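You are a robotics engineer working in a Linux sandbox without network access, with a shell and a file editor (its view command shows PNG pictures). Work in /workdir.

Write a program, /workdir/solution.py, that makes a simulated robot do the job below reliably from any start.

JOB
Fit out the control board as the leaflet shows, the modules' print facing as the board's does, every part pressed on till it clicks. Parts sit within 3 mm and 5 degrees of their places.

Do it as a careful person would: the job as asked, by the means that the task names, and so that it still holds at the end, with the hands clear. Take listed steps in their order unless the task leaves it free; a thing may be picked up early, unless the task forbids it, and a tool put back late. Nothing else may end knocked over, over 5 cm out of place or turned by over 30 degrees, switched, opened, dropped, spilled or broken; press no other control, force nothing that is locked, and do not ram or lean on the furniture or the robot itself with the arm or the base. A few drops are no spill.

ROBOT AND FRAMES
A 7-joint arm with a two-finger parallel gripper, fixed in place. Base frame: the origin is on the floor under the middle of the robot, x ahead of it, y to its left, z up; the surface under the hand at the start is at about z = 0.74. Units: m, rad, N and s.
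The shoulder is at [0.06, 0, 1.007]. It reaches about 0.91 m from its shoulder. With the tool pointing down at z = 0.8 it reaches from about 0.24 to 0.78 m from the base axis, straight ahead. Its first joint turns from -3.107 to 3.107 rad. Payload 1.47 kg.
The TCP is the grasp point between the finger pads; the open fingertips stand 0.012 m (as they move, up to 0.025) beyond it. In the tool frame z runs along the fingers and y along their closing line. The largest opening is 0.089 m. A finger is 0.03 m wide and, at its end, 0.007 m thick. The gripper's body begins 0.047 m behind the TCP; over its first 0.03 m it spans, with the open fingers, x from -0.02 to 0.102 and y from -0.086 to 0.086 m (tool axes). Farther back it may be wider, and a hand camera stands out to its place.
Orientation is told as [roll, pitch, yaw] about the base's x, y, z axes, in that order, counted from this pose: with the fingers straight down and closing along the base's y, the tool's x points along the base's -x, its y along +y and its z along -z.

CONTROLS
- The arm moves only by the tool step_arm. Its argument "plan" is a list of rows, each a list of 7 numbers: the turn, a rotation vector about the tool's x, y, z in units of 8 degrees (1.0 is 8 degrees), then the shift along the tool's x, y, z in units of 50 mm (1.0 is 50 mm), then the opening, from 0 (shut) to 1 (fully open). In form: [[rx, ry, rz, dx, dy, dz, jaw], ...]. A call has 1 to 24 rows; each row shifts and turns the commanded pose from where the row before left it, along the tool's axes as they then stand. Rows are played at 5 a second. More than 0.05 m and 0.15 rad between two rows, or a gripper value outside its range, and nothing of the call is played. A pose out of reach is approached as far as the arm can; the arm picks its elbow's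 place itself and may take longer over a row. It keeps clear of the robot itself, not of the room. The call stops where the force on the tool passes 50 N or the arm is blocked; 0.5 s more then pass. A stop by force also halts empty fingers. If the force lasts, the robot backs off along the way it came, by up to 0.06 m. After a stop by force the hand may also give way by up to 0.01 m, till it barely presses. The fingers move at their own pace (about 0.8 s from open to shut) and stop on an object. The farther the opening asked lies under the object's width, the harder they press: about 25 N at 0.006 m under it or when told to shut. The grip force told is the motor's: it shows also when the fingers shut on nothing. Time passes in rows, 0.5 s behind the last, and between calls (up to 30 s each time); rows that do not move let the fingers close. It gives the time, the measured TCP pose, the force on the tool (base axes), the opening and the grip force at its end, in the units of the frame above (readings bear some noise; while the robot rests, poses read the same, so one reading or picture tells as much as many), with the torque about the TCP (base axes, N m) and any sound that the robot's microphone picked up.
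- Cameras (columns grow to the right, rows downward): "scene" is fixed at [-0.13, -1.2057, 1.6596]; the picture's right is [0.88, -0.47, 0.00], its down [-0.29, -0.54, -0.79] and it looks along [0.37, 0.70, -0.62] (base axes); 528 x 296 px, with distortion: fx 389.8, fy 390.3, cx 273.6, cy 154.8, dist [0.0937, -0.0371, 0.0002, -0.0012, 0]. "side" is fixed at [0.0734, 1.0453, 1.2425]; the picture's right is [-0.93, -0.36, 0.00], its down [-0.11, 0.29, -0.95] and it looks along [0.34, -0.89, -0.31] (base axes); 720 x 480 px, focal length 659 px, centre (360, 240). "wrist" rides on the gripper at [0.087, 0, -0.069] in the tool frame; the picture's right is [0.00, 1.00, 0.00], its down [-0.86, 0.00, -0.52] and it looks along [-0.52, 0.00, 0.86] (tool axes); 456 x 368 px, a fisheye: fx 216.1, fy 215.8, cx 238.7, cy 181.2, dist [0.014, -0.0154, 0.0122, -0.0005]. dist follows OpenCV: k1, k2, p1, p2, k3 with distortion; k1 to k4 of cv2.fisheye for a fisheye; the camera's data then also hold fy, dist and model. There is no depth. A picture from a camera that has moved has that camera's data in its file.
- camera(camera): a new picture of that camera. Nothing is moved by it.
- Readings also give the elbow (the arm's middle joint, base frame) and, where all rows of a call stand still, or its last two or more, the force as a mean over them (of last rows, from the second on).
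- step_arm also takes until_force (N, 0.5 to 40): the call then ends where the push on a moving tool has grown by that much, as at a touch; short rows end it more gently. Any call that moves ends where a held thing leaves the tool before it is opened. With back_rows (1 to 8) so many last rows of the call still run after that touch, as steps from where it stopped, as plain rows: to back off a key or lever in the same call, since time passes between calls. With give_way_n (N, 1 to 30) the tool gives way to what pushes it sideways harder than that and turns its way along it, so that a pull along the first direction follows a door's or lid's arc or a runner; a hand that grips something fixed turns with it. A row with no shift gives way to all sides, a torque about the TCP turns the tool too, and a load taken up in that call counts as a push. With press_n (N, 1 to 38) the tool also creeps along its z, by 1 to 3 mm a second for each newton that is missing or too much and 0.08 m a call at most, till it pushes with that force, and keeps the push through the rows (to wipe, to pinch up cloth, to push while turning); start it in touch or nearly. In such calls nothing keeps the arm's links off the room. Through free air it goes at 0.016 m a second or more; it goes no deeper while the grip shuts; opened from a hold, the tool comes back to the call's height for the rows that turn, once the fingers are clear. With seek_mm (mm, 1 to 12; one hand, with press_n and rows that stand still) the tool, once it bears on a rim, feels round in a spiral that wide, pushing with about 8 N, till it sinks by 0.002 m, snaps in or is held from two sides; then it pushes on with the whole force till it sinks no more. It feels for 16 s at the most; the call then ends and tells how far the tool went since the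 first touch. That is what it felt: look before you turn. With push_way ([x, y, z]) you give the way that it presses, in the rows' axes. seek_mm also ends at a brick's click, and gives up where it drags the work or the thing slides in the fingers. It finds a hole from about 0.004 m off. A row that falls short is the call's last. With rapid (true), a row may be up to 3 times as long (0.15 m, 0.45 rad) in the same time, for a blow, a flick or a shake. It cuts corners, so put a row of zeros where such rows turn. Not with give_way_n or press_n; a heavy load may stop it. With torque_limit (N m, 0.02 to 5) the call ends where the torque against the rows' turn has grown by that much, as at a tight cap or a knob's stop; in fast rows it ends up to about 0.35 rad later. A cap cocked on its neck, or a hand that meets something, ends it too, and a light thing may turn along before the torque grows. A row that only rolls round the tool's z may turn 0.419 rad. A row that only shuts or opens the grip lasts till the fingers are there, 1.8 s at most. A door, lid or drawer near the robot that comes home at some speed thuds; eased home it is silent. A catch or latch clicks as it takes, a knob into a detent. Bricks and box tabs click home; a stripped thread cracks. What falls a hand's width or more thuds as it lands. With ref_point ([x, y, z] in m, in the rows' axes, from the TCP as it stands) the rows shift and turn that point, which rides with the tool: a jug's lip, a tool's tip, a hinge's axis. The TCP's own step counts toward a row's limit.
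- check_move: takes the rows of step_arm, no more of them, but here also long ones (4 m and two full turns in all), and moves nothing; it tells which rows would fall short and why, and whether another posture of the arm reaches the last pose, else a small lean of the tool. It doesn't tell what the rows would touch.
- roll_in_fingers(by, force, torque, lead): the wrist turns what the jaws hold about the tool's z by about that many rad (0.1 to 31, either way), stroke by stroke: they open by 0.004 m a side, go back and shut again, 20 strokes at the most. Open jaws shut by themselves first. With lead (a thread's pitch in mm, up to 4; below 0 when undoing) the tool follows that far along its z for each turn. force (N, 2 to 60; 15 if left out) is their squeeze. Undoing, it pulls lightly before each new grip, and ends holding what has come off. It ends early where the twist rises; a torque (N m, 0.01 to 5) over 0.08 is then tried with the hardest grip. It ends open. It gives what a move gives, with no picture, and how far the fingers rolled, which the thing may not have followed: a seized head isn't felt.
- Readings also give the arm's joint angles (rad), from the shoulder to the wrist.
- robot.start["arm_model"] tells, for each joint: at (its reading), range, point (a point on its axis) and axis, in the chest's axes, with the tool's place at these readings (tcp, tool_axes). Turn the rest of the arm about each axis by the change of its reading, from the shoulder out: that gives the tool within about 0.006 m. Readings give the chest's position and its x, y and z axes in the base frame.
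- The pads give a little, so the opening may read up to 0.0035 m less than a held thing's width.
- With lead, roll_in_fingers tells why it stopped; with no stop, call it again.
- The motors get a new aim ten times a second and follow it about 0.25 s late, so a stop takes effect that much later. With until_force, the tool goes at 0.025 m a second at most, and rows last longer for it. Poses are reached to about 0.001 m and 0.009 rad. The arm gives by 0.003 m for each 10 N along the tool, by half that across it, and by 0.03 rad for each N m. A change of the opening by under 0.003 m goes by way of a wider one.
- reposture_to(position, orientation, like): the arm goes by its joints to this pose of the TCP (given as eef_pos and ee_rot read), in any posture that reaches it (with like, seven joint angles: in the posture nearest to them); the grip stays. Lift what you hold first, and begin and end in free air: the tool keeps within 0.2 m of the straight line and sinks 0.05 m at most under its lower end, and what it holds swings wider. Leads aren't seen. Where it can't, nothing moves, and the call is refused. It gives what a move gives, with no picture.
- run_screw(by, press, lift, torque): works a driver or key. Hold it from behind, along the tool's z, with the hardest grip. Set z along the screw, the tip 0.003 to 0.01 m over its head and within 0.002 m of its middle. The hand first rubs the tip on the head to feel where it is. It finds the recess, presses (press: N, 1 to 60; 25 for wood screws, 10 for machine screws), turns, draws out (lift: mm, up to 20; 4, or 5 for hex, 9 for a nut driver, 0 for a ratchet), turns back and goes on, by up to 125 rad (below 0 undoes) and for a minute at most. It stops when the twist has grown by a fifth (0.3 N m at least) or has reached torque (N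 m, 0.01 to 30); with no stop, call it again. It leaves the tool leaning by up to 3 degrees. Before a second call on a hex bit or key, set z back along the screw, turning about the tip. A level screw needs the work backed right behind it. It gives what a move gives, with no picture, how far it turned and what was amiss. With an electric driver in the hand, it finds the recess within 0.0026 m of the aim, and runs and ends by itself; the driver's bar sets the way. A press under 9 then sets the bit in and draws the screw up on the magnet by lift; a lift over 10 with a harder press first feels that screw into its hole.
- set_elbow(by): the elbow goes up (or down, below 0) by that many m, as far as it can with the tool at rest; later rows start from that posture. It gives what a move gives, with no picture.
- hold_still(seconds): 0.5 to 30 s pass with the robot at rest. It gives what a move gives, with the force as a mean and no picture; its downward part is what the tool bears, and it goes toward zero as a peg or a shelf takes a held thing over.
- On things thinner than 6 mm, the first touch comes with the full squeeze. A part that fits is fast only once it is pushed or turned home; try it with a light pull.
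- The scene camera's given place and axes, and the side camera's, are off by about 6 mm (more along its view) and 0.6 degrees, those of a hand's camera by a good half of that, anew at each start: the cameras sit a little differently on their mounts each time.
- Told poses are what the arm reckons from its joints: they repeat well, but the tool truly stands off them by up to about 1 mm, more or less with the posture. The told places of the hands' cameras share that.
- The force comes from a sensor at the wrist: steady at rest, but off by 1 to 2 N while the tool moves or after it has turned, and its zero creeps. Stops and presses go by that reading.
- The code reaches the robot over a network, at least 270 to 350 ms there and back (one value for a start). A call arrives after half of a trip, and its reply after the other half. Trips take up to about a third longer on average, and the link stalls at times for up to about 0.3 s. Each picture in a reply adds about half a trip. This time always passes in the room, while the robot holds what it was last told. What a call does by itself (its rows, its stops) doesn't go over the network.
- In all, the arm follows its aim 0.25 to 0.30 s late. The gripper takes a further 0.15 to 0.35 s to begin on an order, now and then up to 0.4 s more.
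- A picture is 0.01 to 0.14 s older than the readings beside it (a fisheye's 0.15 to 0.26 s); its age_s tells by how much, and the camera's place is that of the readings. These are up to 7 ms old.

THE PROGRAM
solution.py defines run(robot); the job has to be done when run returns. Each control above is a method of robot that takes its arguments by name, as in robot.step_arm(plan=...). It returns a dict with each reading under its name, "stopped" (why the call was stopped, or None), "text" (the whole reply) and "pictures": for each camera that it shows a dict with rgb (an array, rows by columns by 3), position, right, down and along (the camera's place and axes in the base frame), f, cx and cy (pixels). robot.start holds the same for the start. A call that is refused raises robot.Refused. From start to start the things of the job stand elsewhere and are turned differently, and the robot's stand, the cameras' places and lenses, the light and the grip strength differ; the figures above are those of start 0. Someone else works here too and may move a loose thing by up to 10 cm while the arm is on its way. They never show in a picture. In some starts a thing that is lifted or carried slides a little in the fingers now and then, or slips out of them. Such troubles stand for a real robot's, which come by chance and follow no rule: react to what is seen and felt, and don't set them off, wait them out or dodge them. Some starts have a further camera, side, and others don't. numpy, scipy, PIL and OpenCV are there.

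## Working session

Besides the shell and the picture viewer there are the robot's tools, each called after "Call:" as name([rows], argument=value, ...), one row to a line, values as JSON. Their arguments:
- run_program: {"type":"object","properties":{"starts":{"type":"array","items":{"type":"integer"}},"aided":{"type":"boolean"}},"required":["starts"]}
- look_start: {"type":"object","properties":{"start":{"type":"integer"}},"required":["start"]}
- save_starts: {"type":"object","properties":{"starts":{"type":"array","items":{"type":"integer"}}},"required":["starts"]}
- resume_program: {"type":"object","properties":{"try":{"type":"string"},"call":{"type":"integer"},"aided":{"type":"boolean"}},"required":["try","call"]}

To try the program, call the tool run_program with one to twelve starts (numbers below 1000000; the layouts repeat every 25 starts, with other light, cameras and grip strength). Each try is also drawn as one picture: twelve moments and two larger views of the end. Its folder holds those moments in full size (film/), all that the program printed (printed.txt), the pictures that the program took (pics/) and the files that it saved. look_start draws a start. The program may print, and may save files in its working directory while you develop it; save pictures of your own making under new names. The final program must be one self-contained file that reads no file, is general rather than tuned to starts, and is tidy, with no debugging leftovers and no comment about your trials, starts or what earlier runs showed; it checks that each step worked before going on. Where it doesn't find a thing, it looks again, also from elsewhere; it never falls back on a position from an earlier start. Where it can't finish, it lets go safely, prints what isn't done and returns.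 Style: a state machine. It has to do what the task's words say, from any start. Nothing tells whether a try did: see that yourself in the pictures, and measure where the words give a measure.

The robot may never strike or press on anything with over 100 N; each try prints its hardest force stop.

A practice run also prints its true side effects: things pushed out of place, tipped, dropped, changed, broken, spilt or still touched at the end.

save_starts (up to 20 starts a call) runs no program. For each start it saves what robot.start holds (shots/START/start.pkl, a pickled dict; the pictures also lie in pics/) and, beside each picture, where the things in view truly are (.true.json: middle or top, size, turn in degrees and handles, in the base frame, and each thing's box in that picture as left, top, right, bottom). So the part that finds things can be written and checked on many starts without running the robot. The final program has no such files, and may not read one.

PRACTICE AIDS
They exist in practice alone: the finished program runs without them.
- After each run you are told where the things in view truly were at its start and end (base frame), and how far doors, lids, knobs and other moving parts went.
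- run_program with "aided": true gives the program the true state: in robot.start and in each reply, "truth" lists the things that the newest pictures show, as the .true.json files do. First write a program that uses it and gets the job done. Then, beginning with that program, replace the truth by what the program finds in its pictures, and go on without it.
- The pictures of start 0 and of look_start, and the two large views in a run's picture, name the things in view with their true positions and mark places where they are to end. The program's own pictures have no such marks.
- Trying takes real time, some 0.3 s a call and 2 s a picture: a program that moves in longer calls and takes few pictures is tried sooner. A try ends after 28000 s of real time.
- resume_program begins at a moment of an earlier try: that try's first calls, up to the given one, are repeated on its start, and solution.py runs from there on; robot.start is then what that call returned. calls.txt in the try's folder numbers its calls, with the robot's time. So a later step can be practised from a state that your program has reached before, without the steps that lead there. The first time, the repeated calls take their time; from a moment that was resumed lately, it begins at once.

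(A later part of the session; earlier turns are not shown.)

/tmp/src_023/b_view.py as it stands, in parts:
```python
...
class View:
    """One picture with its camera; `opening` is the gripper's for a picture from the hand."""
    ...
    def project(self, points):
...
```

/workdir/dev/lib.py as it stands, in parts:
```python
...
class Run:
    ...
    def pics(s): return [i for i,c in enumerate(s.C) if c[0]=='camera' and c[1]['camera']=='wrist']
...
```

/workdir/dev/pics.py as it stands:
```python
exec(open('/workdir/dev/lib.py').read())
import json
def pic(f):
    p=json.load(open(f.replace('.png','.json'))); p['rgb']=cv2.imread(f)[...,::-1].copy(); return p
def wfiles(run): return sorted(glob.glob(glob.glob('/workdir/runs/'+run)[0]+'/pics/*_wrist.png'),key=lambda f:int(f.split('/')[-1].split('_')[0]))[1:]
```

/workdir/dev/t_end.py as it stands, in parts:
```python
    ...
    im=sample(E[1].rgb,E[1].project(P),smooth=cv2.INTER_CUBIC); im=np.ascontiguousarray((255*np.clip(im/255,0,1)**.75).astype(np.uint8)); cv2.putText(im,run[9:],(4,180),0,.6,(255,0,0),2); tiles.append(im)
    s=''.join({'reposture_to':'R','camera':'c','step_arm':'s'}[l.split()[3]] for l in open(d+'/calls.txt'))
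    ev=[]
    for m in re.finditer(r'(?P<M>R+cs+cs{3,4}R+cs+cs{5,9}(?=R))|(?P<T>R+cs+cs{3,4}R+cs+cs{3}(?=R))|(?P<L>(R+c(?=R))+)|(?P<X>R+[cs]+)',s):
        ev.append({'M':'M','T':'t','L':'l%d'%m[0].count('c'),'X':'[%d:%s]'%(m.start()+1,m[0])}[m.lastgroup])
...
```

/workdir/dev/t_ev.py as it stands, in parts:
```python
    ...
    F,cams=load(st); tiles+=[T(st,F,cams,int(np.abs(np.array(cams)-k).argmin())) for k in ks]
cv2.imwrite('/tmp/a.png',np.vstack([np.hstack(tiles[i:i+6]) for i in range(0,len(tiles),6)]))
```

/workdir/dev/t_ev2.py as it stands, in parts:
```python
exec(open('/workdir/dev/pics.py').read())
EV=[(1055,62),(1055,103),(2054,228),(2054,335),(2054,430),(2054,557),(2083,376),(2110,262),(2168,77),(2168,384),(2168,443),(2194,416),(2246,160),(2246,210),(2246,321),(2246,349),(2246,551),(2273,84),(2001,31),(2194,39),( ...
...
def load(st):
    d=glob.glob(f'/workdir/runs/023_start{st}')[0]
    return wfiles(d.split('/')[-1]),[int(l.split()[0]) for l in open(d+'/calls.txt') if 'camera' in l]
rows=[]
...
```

View /workdir/runs/023_start2054/film.png

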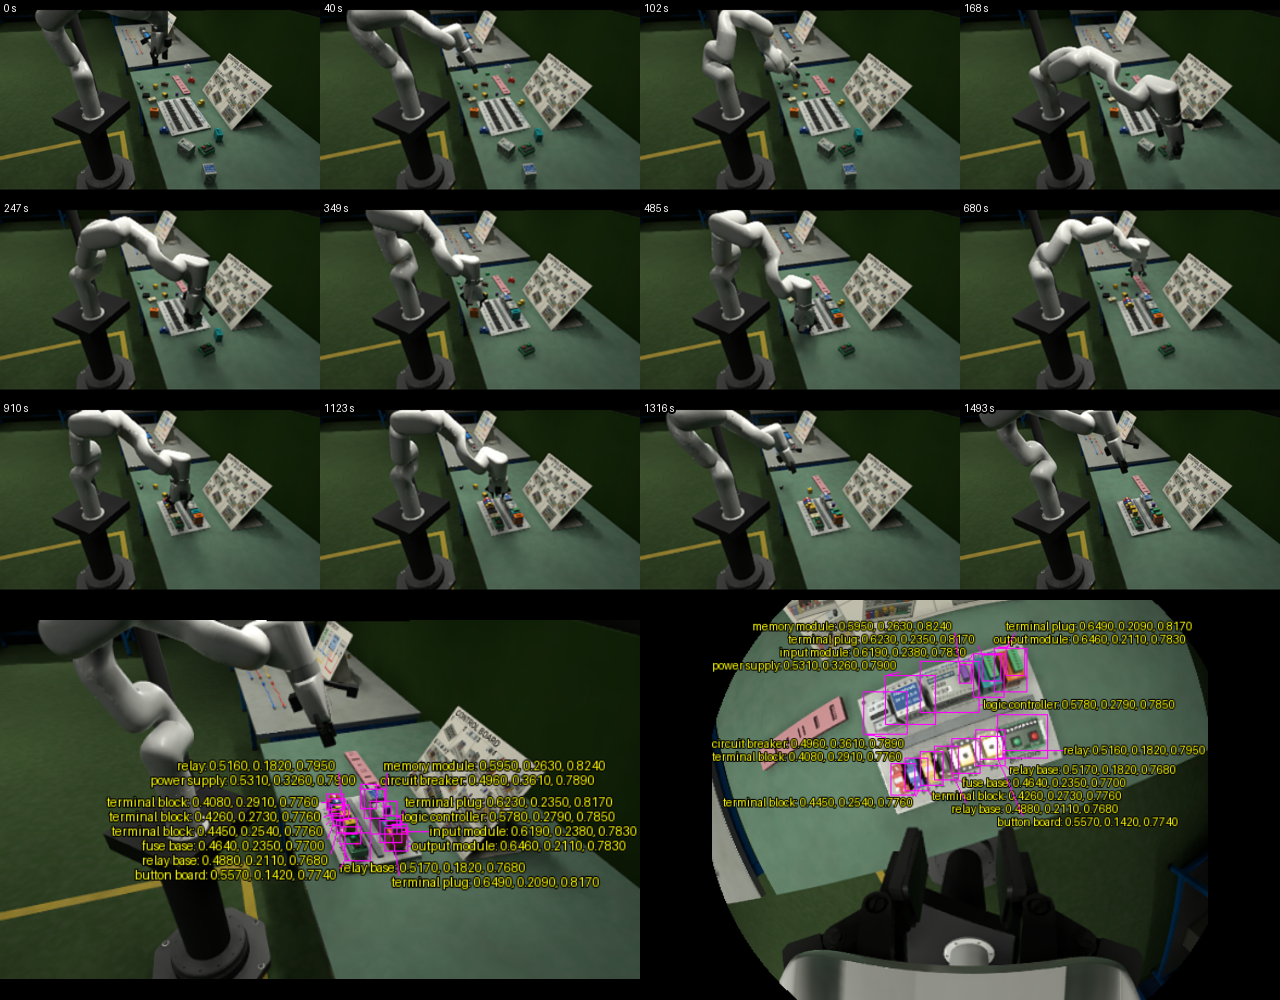

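View /tmp/e0.png

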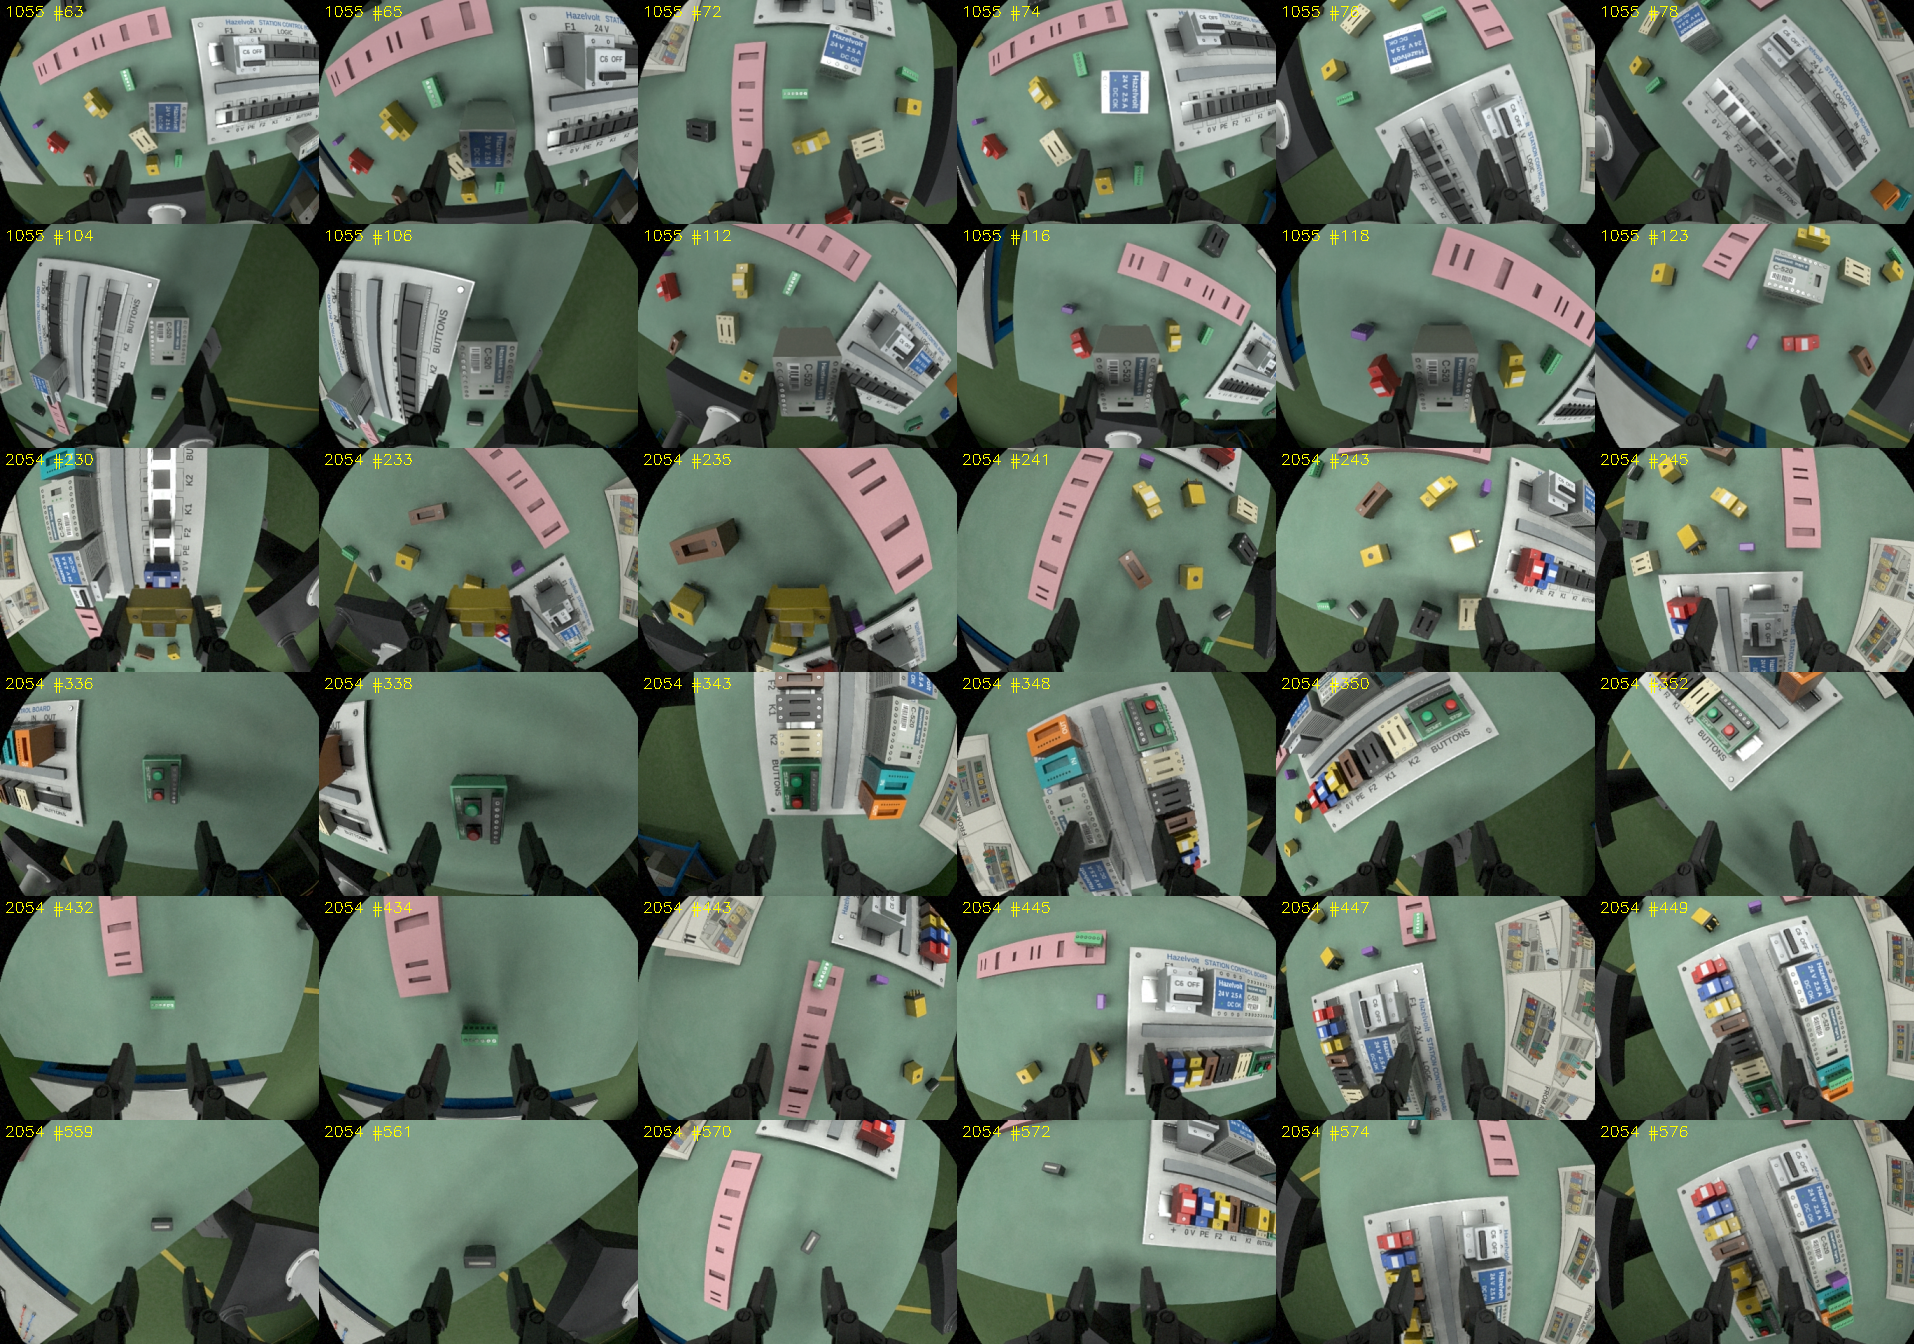

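View /tmp/e1.png

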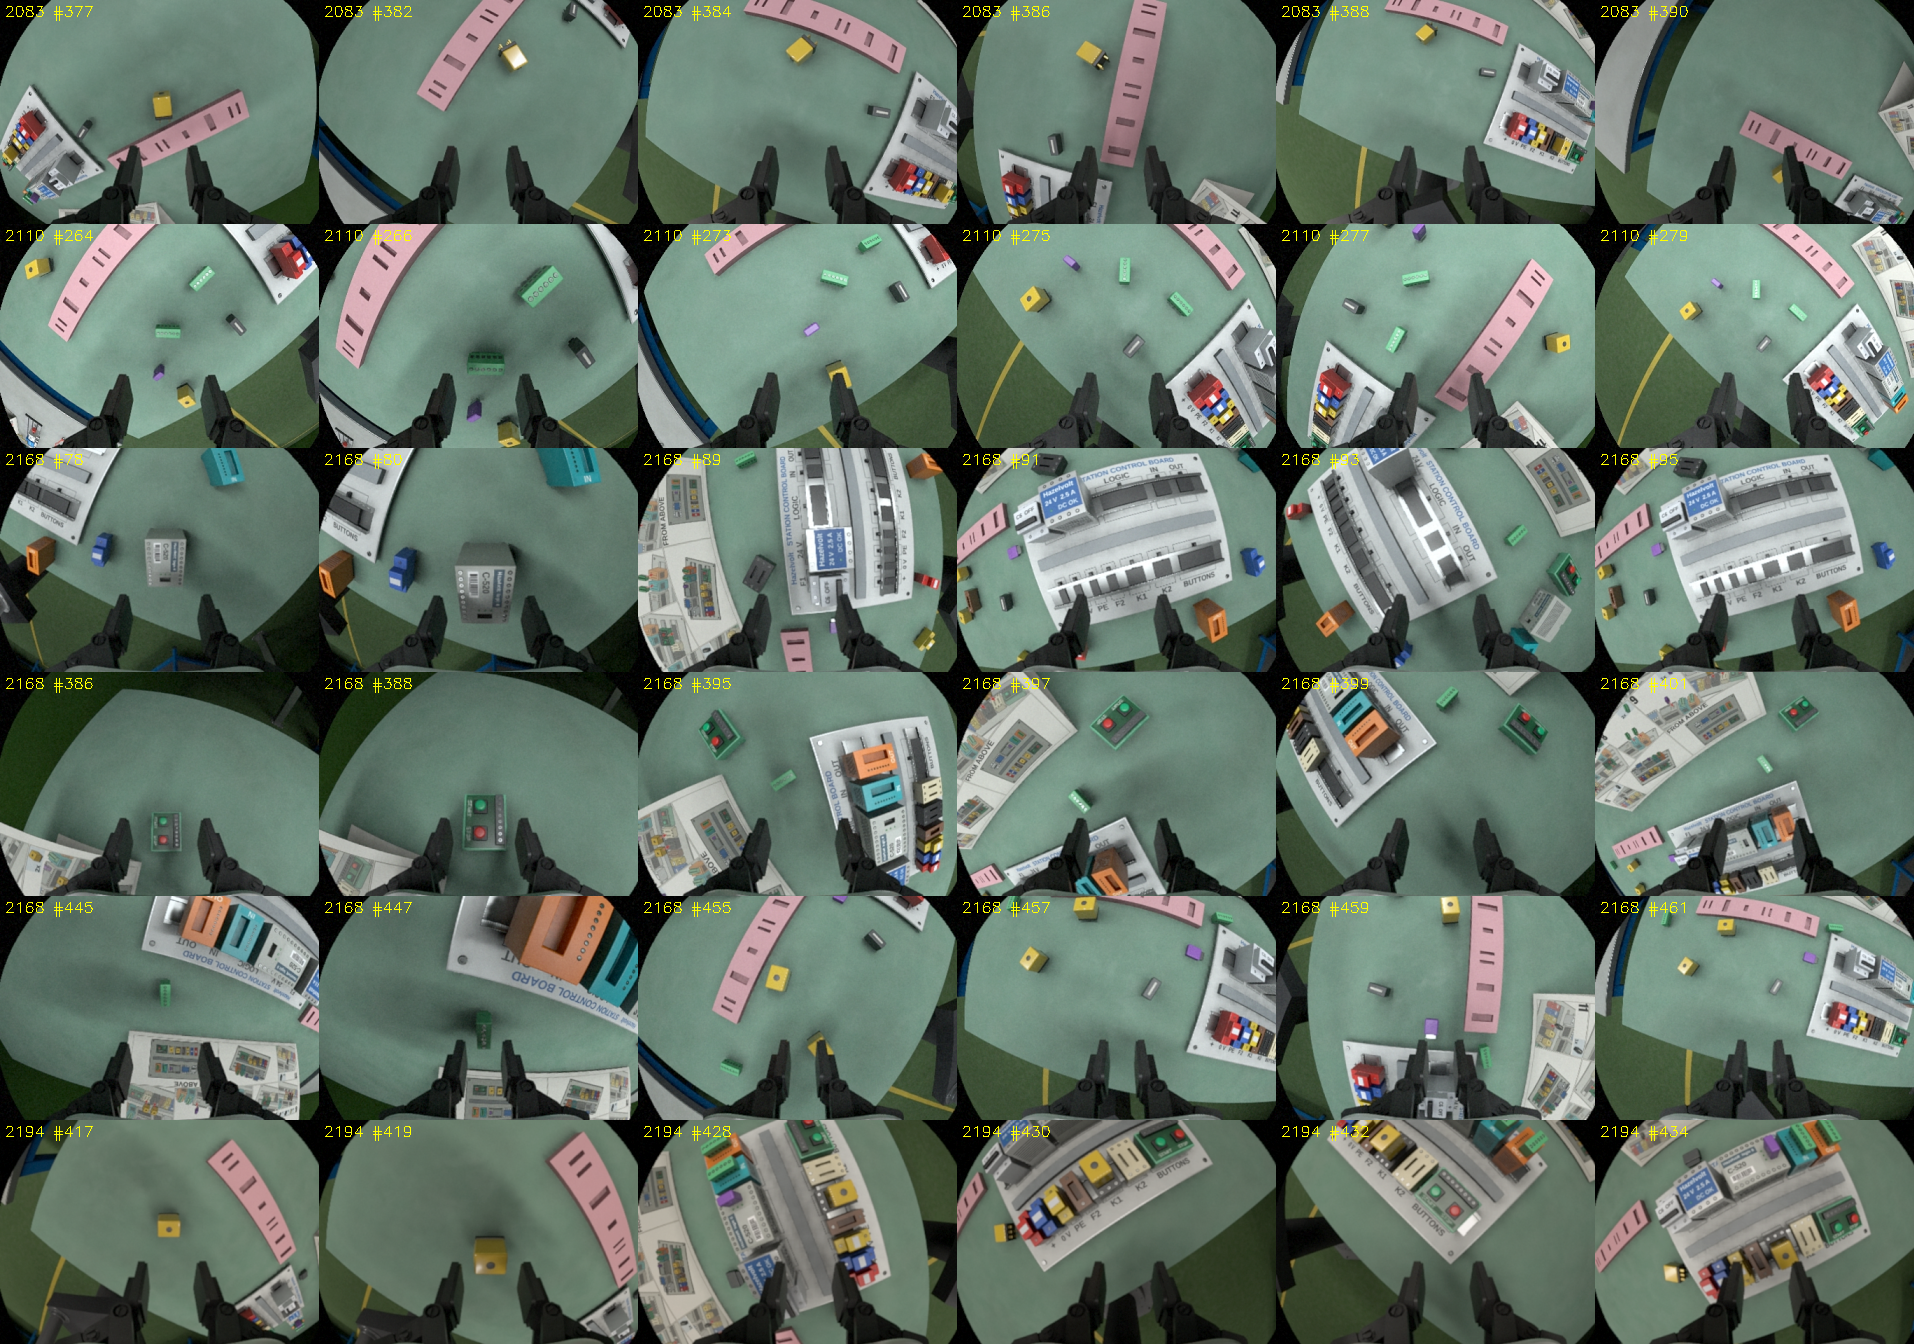

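View /tmp/e2.png

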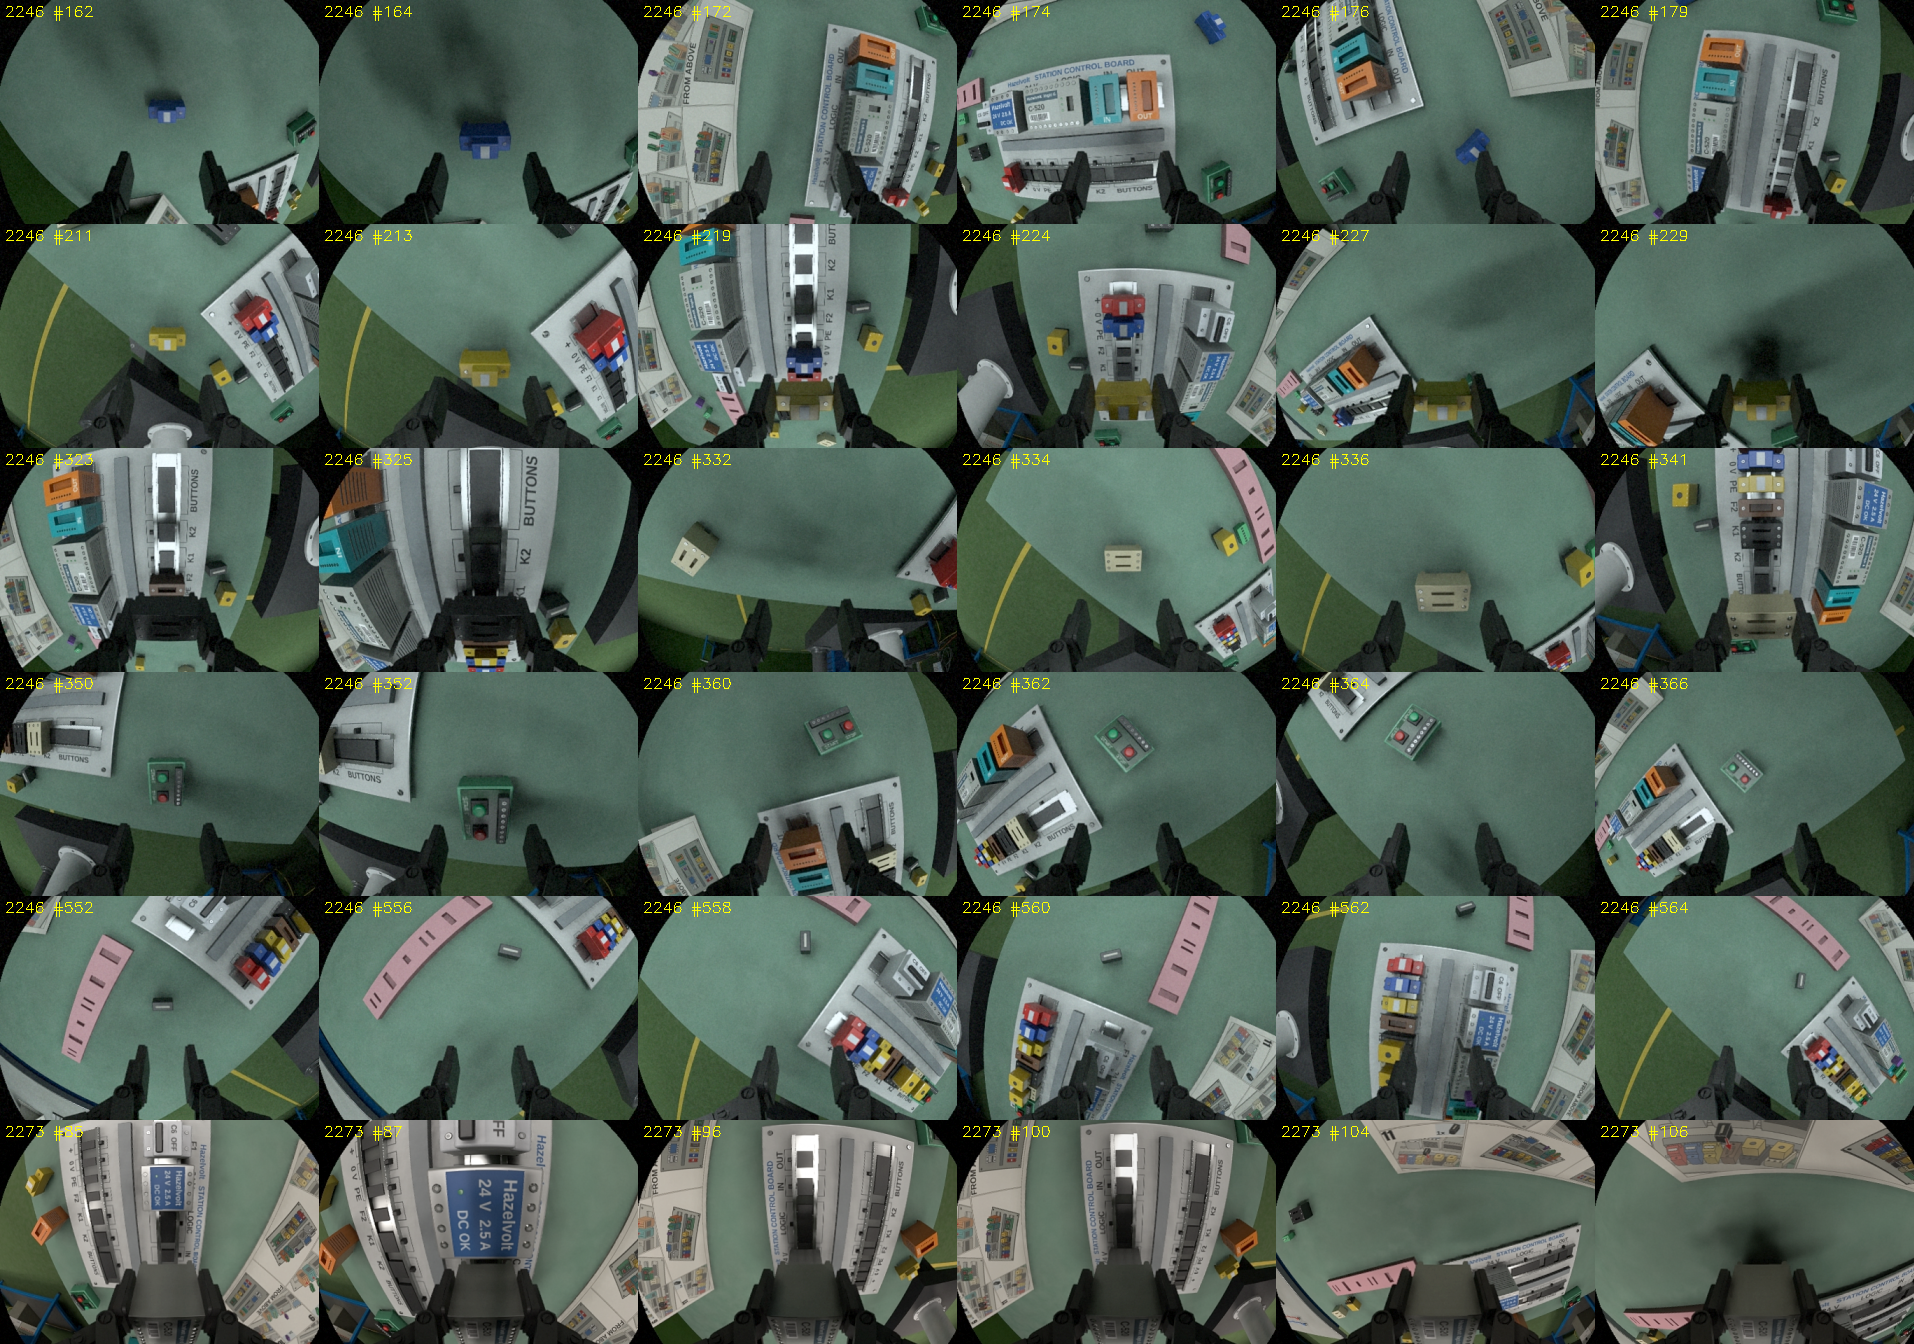

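View /tmp/e3.png

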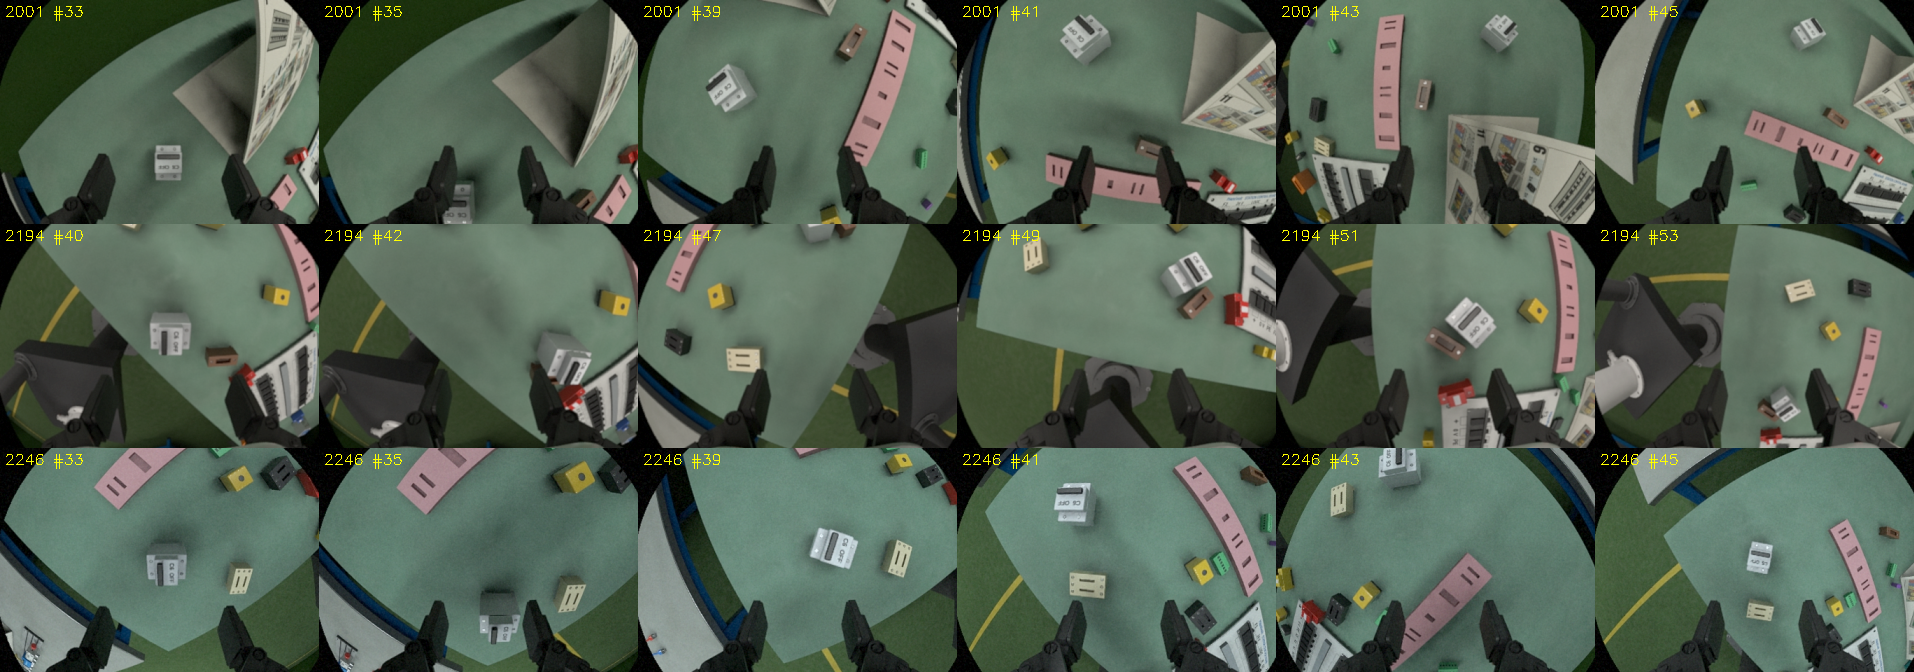

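```bash
sed -n 1388,1814p /workdir/solution.py
```

```text
class Job:
    """The state machine: each state is a method that does one step, checks it and gives the next state."""

    def __init__(self, robot):
        self.robot, self.arm, self.room = robot, Arm(robot), Room()
        self.palette = None
        self.first_views = []
        self.first_parts = None
        self.hints = {}
        self.keys_read = set()
        self.tries, self.searches = Counter(), Counter()
        self.given_up = {}
        self.move = self.held = self.target = self.idle_force = None
        self.fittings = 0
        self.sure = False

    def run(self):
        state = State.FIND_BOARD
        while state is not State.DONE:
            try:
                state = getattr(self, state.name.lower())()
            except self.robot.Refused as refusal:
                self.give_up(f"the robot refused a move ({refusal})")
                state = State.REPORT if state is State.FINISH else State.FINISH

    # ----- helpers

    def again(self, what, most):
        """Count a try at something; tells whether it is still allowed."""
        self.tries[what] += 1
        return self.tries[what] <= most

    def give_up(self, reason):
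        """Note why the parts that are still to do stay undone."""
        self.given_up = {**dict.fromkeys(KIT, reason), **self.given_up}

    def finder(self, views, *without):
        return Finder(views, self.palette, self.room.things(*without))

    def load(self):
        """Boxes round the hand and what it holds."""
        boxes = hand(round(self.arm.width, 3))
        return boxes if self.held is None else boxes + self.move.item.shape.boxes.at(self.held)

    def holding(self):
        return abs(self.arm.width - self.move.width + 0.001) < 0.0035

    def travel(self, goal):
        stops = None if goal is None else self.room.route(self.arm.joints, goal, self.load())
        return stops is not None and all(map(self.arm.swing, stops))

    def rise(self):
        self.arm.line(lifted(self.arm.tool, self.load()))

    def let_go(self, play):
        self.held = None
        self.arm.grip(min(self.move.width + play, FULL_OPENING))
        self.rise()

    def look_from(self, tools):
        return [self.arm.look() for tool in tools if self.travel(tool)]

    def look_over(self, eyes, height, aside=np.zeros(3)):
        return self.look_from(self.room.lookout(apply(self.room.board, [x, y, height]) + aside, turn * DEG)
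                              for x, y, turn in eyes)

    def revisit(self, first_views):
        """Views from the same places as some of the first ones, with what has changed since marked."""
        views = []
        for earlier in first_views if self.first_parts else ():
            for view in self.look_from([earlier.tool]):
                view.compare(earlier, (self.first_parts + self.room.parts()).grown(0.002))
                views.append(view)
        return views

    def board_guesses(self):
        """Rough poses of the board: from the fixed cameras, then from the hand held high."""
        fixed = [View(picture) for name, picture in self.robot.start["pictures"].items() if name != "wrist"]
        guesses = sorted(map(sight_board, fixed), key=lambda guess: -guess[0])
        yield from (board for match, board in guesses if match > 0.5)
        for bearing in np.array([0, 40, 80, -40, -80]) * DEG:
            for view in self.look_from([self.room.lookout(SHOULDER + 0.45 * heading(bearing) + 0.2 * EZ)]):
                match, board = sight_board(view)
                if match > 0.42:
                    yield board

    def missing(self):
        """The parts whose place is not known, the largest first."""
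        known = [*self.room.loose, *self.room.mounted, *self.given_up]
        return sorted((item for item in KIT if item not in known), key=lambda item: -np.prod(item.shape.half))

    def lose(self, item, near):
        """Forget where a part is and note where to look for it."""
        self.room.loose.pop(item, None)
        self.keys_read.discard(item)
        self.hints[item] = near

    def take_stock(self, views):
        """Forget the loose parts that some views show not to be in their places any more."""
        for item, frame in list(self.room.loose.items()):
            middle = apply(frame, item.shape.middle)
            close = [view for view in views if np.linalg.norm(view.eye - middle) < 0.36]
            finder = self.finder(close, item).about(middle)
            if len(finder.views) > 1 and finder.confirm(item.shape, frame, LIKELY) is None:
                self.lose(item, middle)

    def confirm(self, item, view):
        """A loose part's pose in one close view, or None; a search that finds it there again outweighs the view."""
        frame = self.room.loose[item]
        seen = self.finder([view.in_shade()], item).confirm(item.shape, frame)
        return frame if seen is None and not self.again((item, *frame[:2, 3].round(2)), 1) else seen

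    def follow_part(self):
        """Look at the part to be picked and aim at where it shows; tells whether it is still there."""
        move = self.move
        frame = self.room.loose[move.item]
        seen = self.confirm(move.item, self.arm.look())
        if seen is None:
            return False
        self.room.loose[move.item] = seen
        self.move = move._replace(tool=seen @ inv(frame) @ move.tool)
        return True

    def follow_hold(self):
        """Look at the held part and note where it is in the hand; gives the view, or None if the part is gone."""
        view = self.arm.look()
        if not self.holding():
            return None
        nearby = self.room.things().near(view.tool[:3, 3], 0.12).grown(MM)
        screens = fingers(self.move.width + 0.002).at(view.tool) + nearby
        finder = Finder([view.in_shade(with_fingers=True)], self.palette, screens)
        self.held = inv(view.tool) @ finder.in_hand(self.move.item.shape, view.tool @ self.held, view.tool).frame
        return view

    def follow_seat(self, view):
        """Aim at the seat as a view from above it shows it, which takes out the arm's own small errors."""
        room, item = self.room, self.move.item
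        screens = sum((other.shape.boxes.at(room.seat(other)) for other in room.mounted),
                      item.shape.boxes.at(view.tool @ self.held)).grown(MM)
        board = fit(BOARD, room.board, [view], freedom((1, 1, 0), (0, 0, 0.1)), screens)[0]
        self.target = board @ inv(room.board) @ room.seat(item)

    def aim(self, above=0.0):
        """The tool pose that puts the held part some way over its target."""
        return shifted(self.target @ inv(self.held), above * EZ)

    def height(self):
        """How far the held part is over its target."""
        return (self.arm.tool @ self.held)[2, 3] - self.target[2, 3]

    def missed(self):
        """Open the hand and draw it back from a pick that did not work; the part has to be looked for."""
        move, room = self.move, self.room
        self.held = None
        self.arm.grip(move.opening)
        self.arm.line(lifted(self.arm.tool, self.load(), (move.hover - move.tool)[:3, 3]))
        room.failed_picks = np.r_[room.failed_picks, [move.tool]]
        self.lose(move.item, move.tool[:3, 3])
        return State.CHOOSE

    def dropped(self):
        """The part has left the fingers; unless it fell home with a click, it has to be looked for."""
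        if self.arm.clicked and self.move.target is not None:
            return State.RELEASE
        self.lose(self.move.item, (self.arm.tool @ self.held)[:3, 3])
        self.let_go(LET_GO)
        return State.CHOOSE

    def elsewhere(self):
        """Give up the held part's target for a free place on the bench."""
        room = self.room
        if self.target is not None:
            room.bare = room.bare[np.linalg.norm((room.bare - self.target[:3, 3])[:, :2], axis=1) > 0.06]
        self.move = self.move._replace(target=None)
        if self.again((self.move.item, "detour"), MOST_DETOURS):
            return State.CARRY
        self.give_up(f"there was no free way for the {self.move.item.name}")
        return State.FINISH

    # ----- states

    def find_board(self):
        """Find the board, and from close views of it the hand camera's seat, the light and the leaflet."""
        room = self.room
        for guess in self.board_guesses():
            room.board, self.arm.correction = guess, np.eye(4)
            views = self.look_over(BOARD_EYES, 0.24)
            match, board = max(map(sight_board, views), key=lambda sighting: sighting[0], default=(0, None))
            if match < 0.3 or len(views) < 2:
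                continue
            room.board, self.arm.correction, found = calibrate(*reconcile(board, views), views)
            if found > 0.4:
                self.palette, self.first_views = read_palette(views, room.board), views
                room.leaflet = self.finder(views).leaflet(room.board).frame
                return State.SURVEY
        room.board = None
        self.give_up("the board was not found")
        return State.FINISH

    def survey(self):
        """Look over the whole bench, in turn from new places and from the first ones, and find the missing parts."""
        room, count = self.room, self.tries["survey"]
        self.tries["survey"] += 1
        views = self.revisit(self.first_views) if count % 2 else []
        if not views:
            aside = 0.04 * heading(1.2 * count) * (count > 0)
            views = self.look_over(BOARD_EYES, 0.27, aside) if count else self.first_views
            views = views + self.look_over(BENCH_EYES, 0.3, aside)
        if room.floor is None:
            room.board, self.arm.correction, _ = calibrate(room.board, self.arm.correction, views)
            self.palette, self.first_views = read_palette(views, room.board), views
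            room.map_bench(*self.finder(views).bench())
        last_seen, room.strip = room.strip, None
        strip = self.finder(views).strip(room.floor)
        room.strip = strip.frame if strip.score > LIKELY else last_seen
        self.take_stock(views)
        for spots in (2, 5):
            for item in self.missing():
                finder = self.finder(views)
                best = best_of(sighting for up in FACES[:3 if item.host else 1]
                               for sighting in finder.on_bench(item.shape, up, room.floor, spots))
                if best.score > SURE:
                    room.loose[item] = best.frame
        for item in self.missing():
            best = self.finder(views).anywhere(item.shape, room.floor)
            if best.score > 0:
                self.hints[item] = apply(best.frame, item.shape.middle)
        return State.CHOOSE

    def choose(self):
        """Account for all parts, then plan a pick for the next one in the leaflet's order."""
        if self.missing():
            return State.SEARCH
        self.searches.clear()
        self.first_parts = self.first_parts or self.room.parts()
        item = next((item for item in KIT if item not in self.room.mounted and item not in self.given_up), None)
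        if item is None:
            return State.INSPECT
        if item.host and ITEMS[item.host] not in self.room.mounted:
            self.given_up[item] = f"the {item.host} is not on the board"
        elif not self.again((item, "pick"), MOST_PICKS):
            self.given_up[item] = "it could not be gripped and pressed home"
        else:
            self.move = self.room.plan(item)
            if self.move is not None:
                unread = self.move.target is not None and item in KEYED_ONLY and item not in self.keys_read
                return State.READ_KEY if unread else State.APPROACH
            self.lose(item, self.room.loose[item][:3, 3])
        return State.CHOOSE

    def search(self):
        """Look from three sides at where a missing part should be; with no such place, look everywhere."""
        item = self.missing()[0]
        self.searches[item] += 1
        if self.searches[item] > MOST_SEARCHES:
            self.given_up[item] = "it was not found"
            return State.CHOOSE
        if item not in self.hints:
            return State.SURVEY
        spot = np.r_[self.hints.pop(item)[:2], BENCH_Z]
        views = self.look_from(self.room.lookouts_at(spot, 0.4 * math.sin(2 * (self.searches[item] - 1))))
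        views += self.revisit(best_views(self.first_views, spot, count=5))
        self.take_stock(views)
        for other in self.missing():
            best = self.finder(views).around(other.shape, self.room.floor, spot)
            if best.score > LIKELY:
                middle = apply(best.frame, other.shape.middle)
                if best.score > SURE or np.linalg.norm((middle - spot)[:2]) < 0.05:
                    self.room.loose[other] = best.frame
                else:
                    self.hints[other] = middle
        return State.CHOOSE

    def read_key(self):
        """Look at one end of a module without print for the notch that tells which way round it goes."""
        room, item = self.room, self.move.item
        tool, side = room.end_on(item, round(self.arm.width, 3), posture(self.move.hover))
        self.keys_read.add(item)
        for view in self.look_from([tool]):
            frame = self.confirm(item, view)
            if frame is None:
                self.lose(item, room.loose[item][:3, 3])
            elif notched(view, item.shape, frame, side) != (side > 0):
                room.loose[item] = room.loose[item] @ HALF_TURN
        return State.CHOOSE

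    def approach(self):
        """Bring the open fingers round the part, looking at it on the way."""
        arm, move = self.arm, self.move
        top = apply(self.room.loose[move.item], move.item.shape.corners)[:, 2].max()
        near = lifted(move.tool, fingers(move.width), (move.hover - move.tool)[:3, 3], top + 0.012)
        arm.opening = move.opening
        arrived = (self.travel(move.hover) and self.follow_part() and arm.feel(near)
                   and self.follow_part() and arm.feel(self.move.tool, 0.004))
        return State.GRASP if arrived else self.missed()

    def grasp(self):
        """Shut the fingers and check their opening; a part that is not held as planned is only moved aside."""
        arm, move = self.arm, self.move
        frame = self.room.loose.pop(move.item)
        arm.grip(0.0)
        if not 0.55 * move.width < arm.width < move.opening - 0.003:
            return self.missed()
        self.held, self.target, self.fittings, arm.clicked = inv(move.tool) @ frame, move.target, 0, False
        self.sure = self.holding() and frame[2, 2] > 0.99
        if not self.holding():
            self.move = move._replace(width=round(arm.width + 0.001, 3), target=None)
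        return State.LIFT

    def lift(self):
        """Lift the part gently; one that catches on something is drawn straight up and only moved aside."""
        arm = self.arm
        if not arm.through(self.room.way_in(self.move, self.load()), until_force=LIFT_FORCE) and self.holding():
            self.move, self.sure = self.move._replace(target=None), False
            if not arm.feel(lifted(arm.tool, self.load()), force=FIRM_FORCE) and self.holding():
                return self.missed()
        return State.CARRY

    def carry(self):
        """Take the part to over its seat, or over a free place if it has to be gripped anew."""
        move = self.move
        self.target = self.room.free_place(move.item, self.held, move.width) if move.target is None else move.target
        if self.holding() and self.target is not None and self.travel(lifted(self.aim(), self.load())):
            self.arm.clicked = False
            return State.SET_DOWN if move.target is None else State.ALIGN
        if not self.holding():
            return self.dropped()
        return self.elsewhere()

    def set_down(self):
        """Stand the part on the bench and let go of it."""
        arm, room = self.arm, self.room
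        if self.follow_hold() is None:
            return self.dropped()
        if arm.feel(self.aim(0.008)):
            if self.follow_hold() is None:
                return self.dropped()
            arm.feel(self.aim(-0.008), 0.0012, 3.0)
        if not self.holding():
            return self.dropped()
        if self.height() > 0.009:
            self.rise()
            return self.elsewhere()
        room.loose[self.move.item] = self.target
        self.let_go(2 * LET_GO)
        if not self.sure:
            self.lose(self.move.item, self.target[:3, 3])
        return State.CHOOSE

    def align(self):
        """Lower the part to just over its seat, measuring both on the way."""
        self.idle_force = self.arm.force
        for above in (0.02, 0.009):
            view = self.follow_hold()
            if view is None:
                return self.dropped()
            self.follow_seat(view)
            if self.room.seat_gap(self.move.item, self.held, self.move.width) < 0 or self.held[2, 2] > -0.96:
                self.fittings = MOST_FITTINGS
                return State.RETRY
            if not self.arm.feel(self.aim(above)) and self.height() > 0.014 and not self.arm.clicked:
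                return State.RETRY
        return State.PRESS if self.holding() else self.dropped()

    def press(self):
        """Press the part home, harder by steps and only while it goes in, until it clicks."""
        arm = self.arm
        arm.press(PRESS_FORCE, -EZ, 2.4)
        if not arm.clicked and self.holding() and self.height() > 0.0035:
            arm.relax(self.idle_force)
            arm.press(PRESS_FORCE, -EZ, seek_mm=3)
        if not arm.clicked and self.holding() and self.height() < 0.004 and apart(arm.tool, self.aim())[1] < 3 * DEG:
            arm.press(FIRM_FORCE, -EZ)
        return State.RELEASE if arm.clicked else State.RETRY

    def retry(self):
        """Lift a part that did not go in. Its key may be at the other end, so it is tried both ways round."""
        self.arm.relax(self.idle_force)
        if not self.holding():
            return self.dropped()
        self.rise()
        self.fittings += 1
        if self.fittings >= MOST_FITTINGS:
            self.move, self.sure = self.move._replace(target=None), False
        elif self.fittings == 2 or self.move.item in KEYED_ONLY:
            self.held = self.held @ HALF_TURN
        return State.CARRY

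    def release(self):
        """Let go of the part that has clicked, and draw the hand away."""
        self.arm.relax(self.idle_force)
        self.let_go(LET_GO)
        self.room.mounted.append(self.move.item)
        return State.CHOOSE

    def inspect(self):
        """Look at the board from three sides; a part that is not in its seat is done again."""
        room = self.room
        views, offsets = self.look_over(BOARD_EYES, 0.26), ball(0.009, 0.0015)
        for item in list(room.mounted) if views else ():
            scores = self.finder(views, item).rate(item.shape, room.seat(item), offsets)
            if scores[np.linalg.norm(offsets, axis=1) < 0.0025].max() < max(FAINT, scores.max() - 0.08):
                room.mounted.remove(item)
                self.lose(item, room.seat(item)[:3, 3])
        return State.CHOOSE if self.missing() else State.FINISH

    def finish(self):
        """Leave the hand empty and clear."""
        if self.held is not None:
            self.arm.feel(shifted(self.arm.tool, (BENCH_Z - self.load().at(self.arm.tool).lowest()) * EZ), force=3.0)
            self.let_go(LET_GO)
        if self.room.board is not None:
            self.travel(self.room.lookout(apply(self.room.board, [0.0, -0.05, 0.42])))
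        return State.REPORT

    def report(self):
        """Tell what is not done."""
        undone = [item for item in KIT if item not in self.room.mounted]
        for item in undone:
            print(f"Not done: the {item.name} is not mounted; {self.given_up[item]}.")
        if not undone:
            print(f"All {len(KIT)} parts have clicked home.")
        return State.DONE


def run(robot):
    Job(robot).run()
```

```bash
cd /workdir/dev; export OMP_NUM_THREADS=1; cat > t_ev3.py <<'E'
exec(open('/workdir/dev/pics.py').read())
import re
rows=[]
for d in sorted(glob.glob('/workdir/runs/023*')):
    run=d.split('/')[-1]; F=wfiles(run); cams=[int(l.split()[0]) for l in open(d+'/calls.txt') if 'camera' in l]
    s=''.join({'reposture_to':'R','camera':'c','step_arm':'s'}[l.split()[3]] for l in open(d+'/calls.txt'))
    ms=list(re.finditer(r'(?P<M>R+cs+cs{3,4}R+cs+cs{5,9}(?=R))|(?P<T>R+cs+cs{3,4}R+cs+cs{3}(?=R))|(?P<L>(R+c(?=R))+)|(?P<X>R+[cs]+)',s))
    V=None
    for a,b in zip(ms,ms[1:]):
        if a.lastgroup=='T' and b.lastgroup=='L' and b[0].count('c')>3:
            V=V or [View(pic(f),.06) for f in F]
            j=min(i for i,c in enumerate(cams) if c>a.start())+1
            t=V[j].tool; p=t[:3,3]+t[:3,2]*(.755-t[2,3])/t[2,2]
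            ok=[]
            for i in range(j):
                u=V[i].project(p[None])[0]
                if 50<u[0]<410 and 25<u[1]<215 and np.linalg.norm(V[i].eye-p)<.42: ok.append(i)
            pick=[ok[int(round(x))] for x in np.linspace(0,len(ok)-1,13)]+[j]
            T=[]
            for i in pick:
                u=V[i].project(p[None])[0]; w=int(np.clip(216*.11/np.linalg.norm(V[i].eye-p),50,170))
                im=cv2.resize(cv2.getRectSubPix(cv2.imread(F[i]),(w,w),tuple(map(float,u))),(130,130),interpolation=cv2.INTER_CUBIC); im=(255*(im/255)**.75).astype(np.uint8)
                cv2.putText(im,'%s #%d'%(run[9:],cams[i]),(2,11),0,.4,(0,255,255),1); T.append(im)
            rows.append(np.hstack(T))
cv2.imwrite('/tmp/a.png',np.vstack(rows)); print(len(rows))
E
python t_ev3.py
```

```text
12
```

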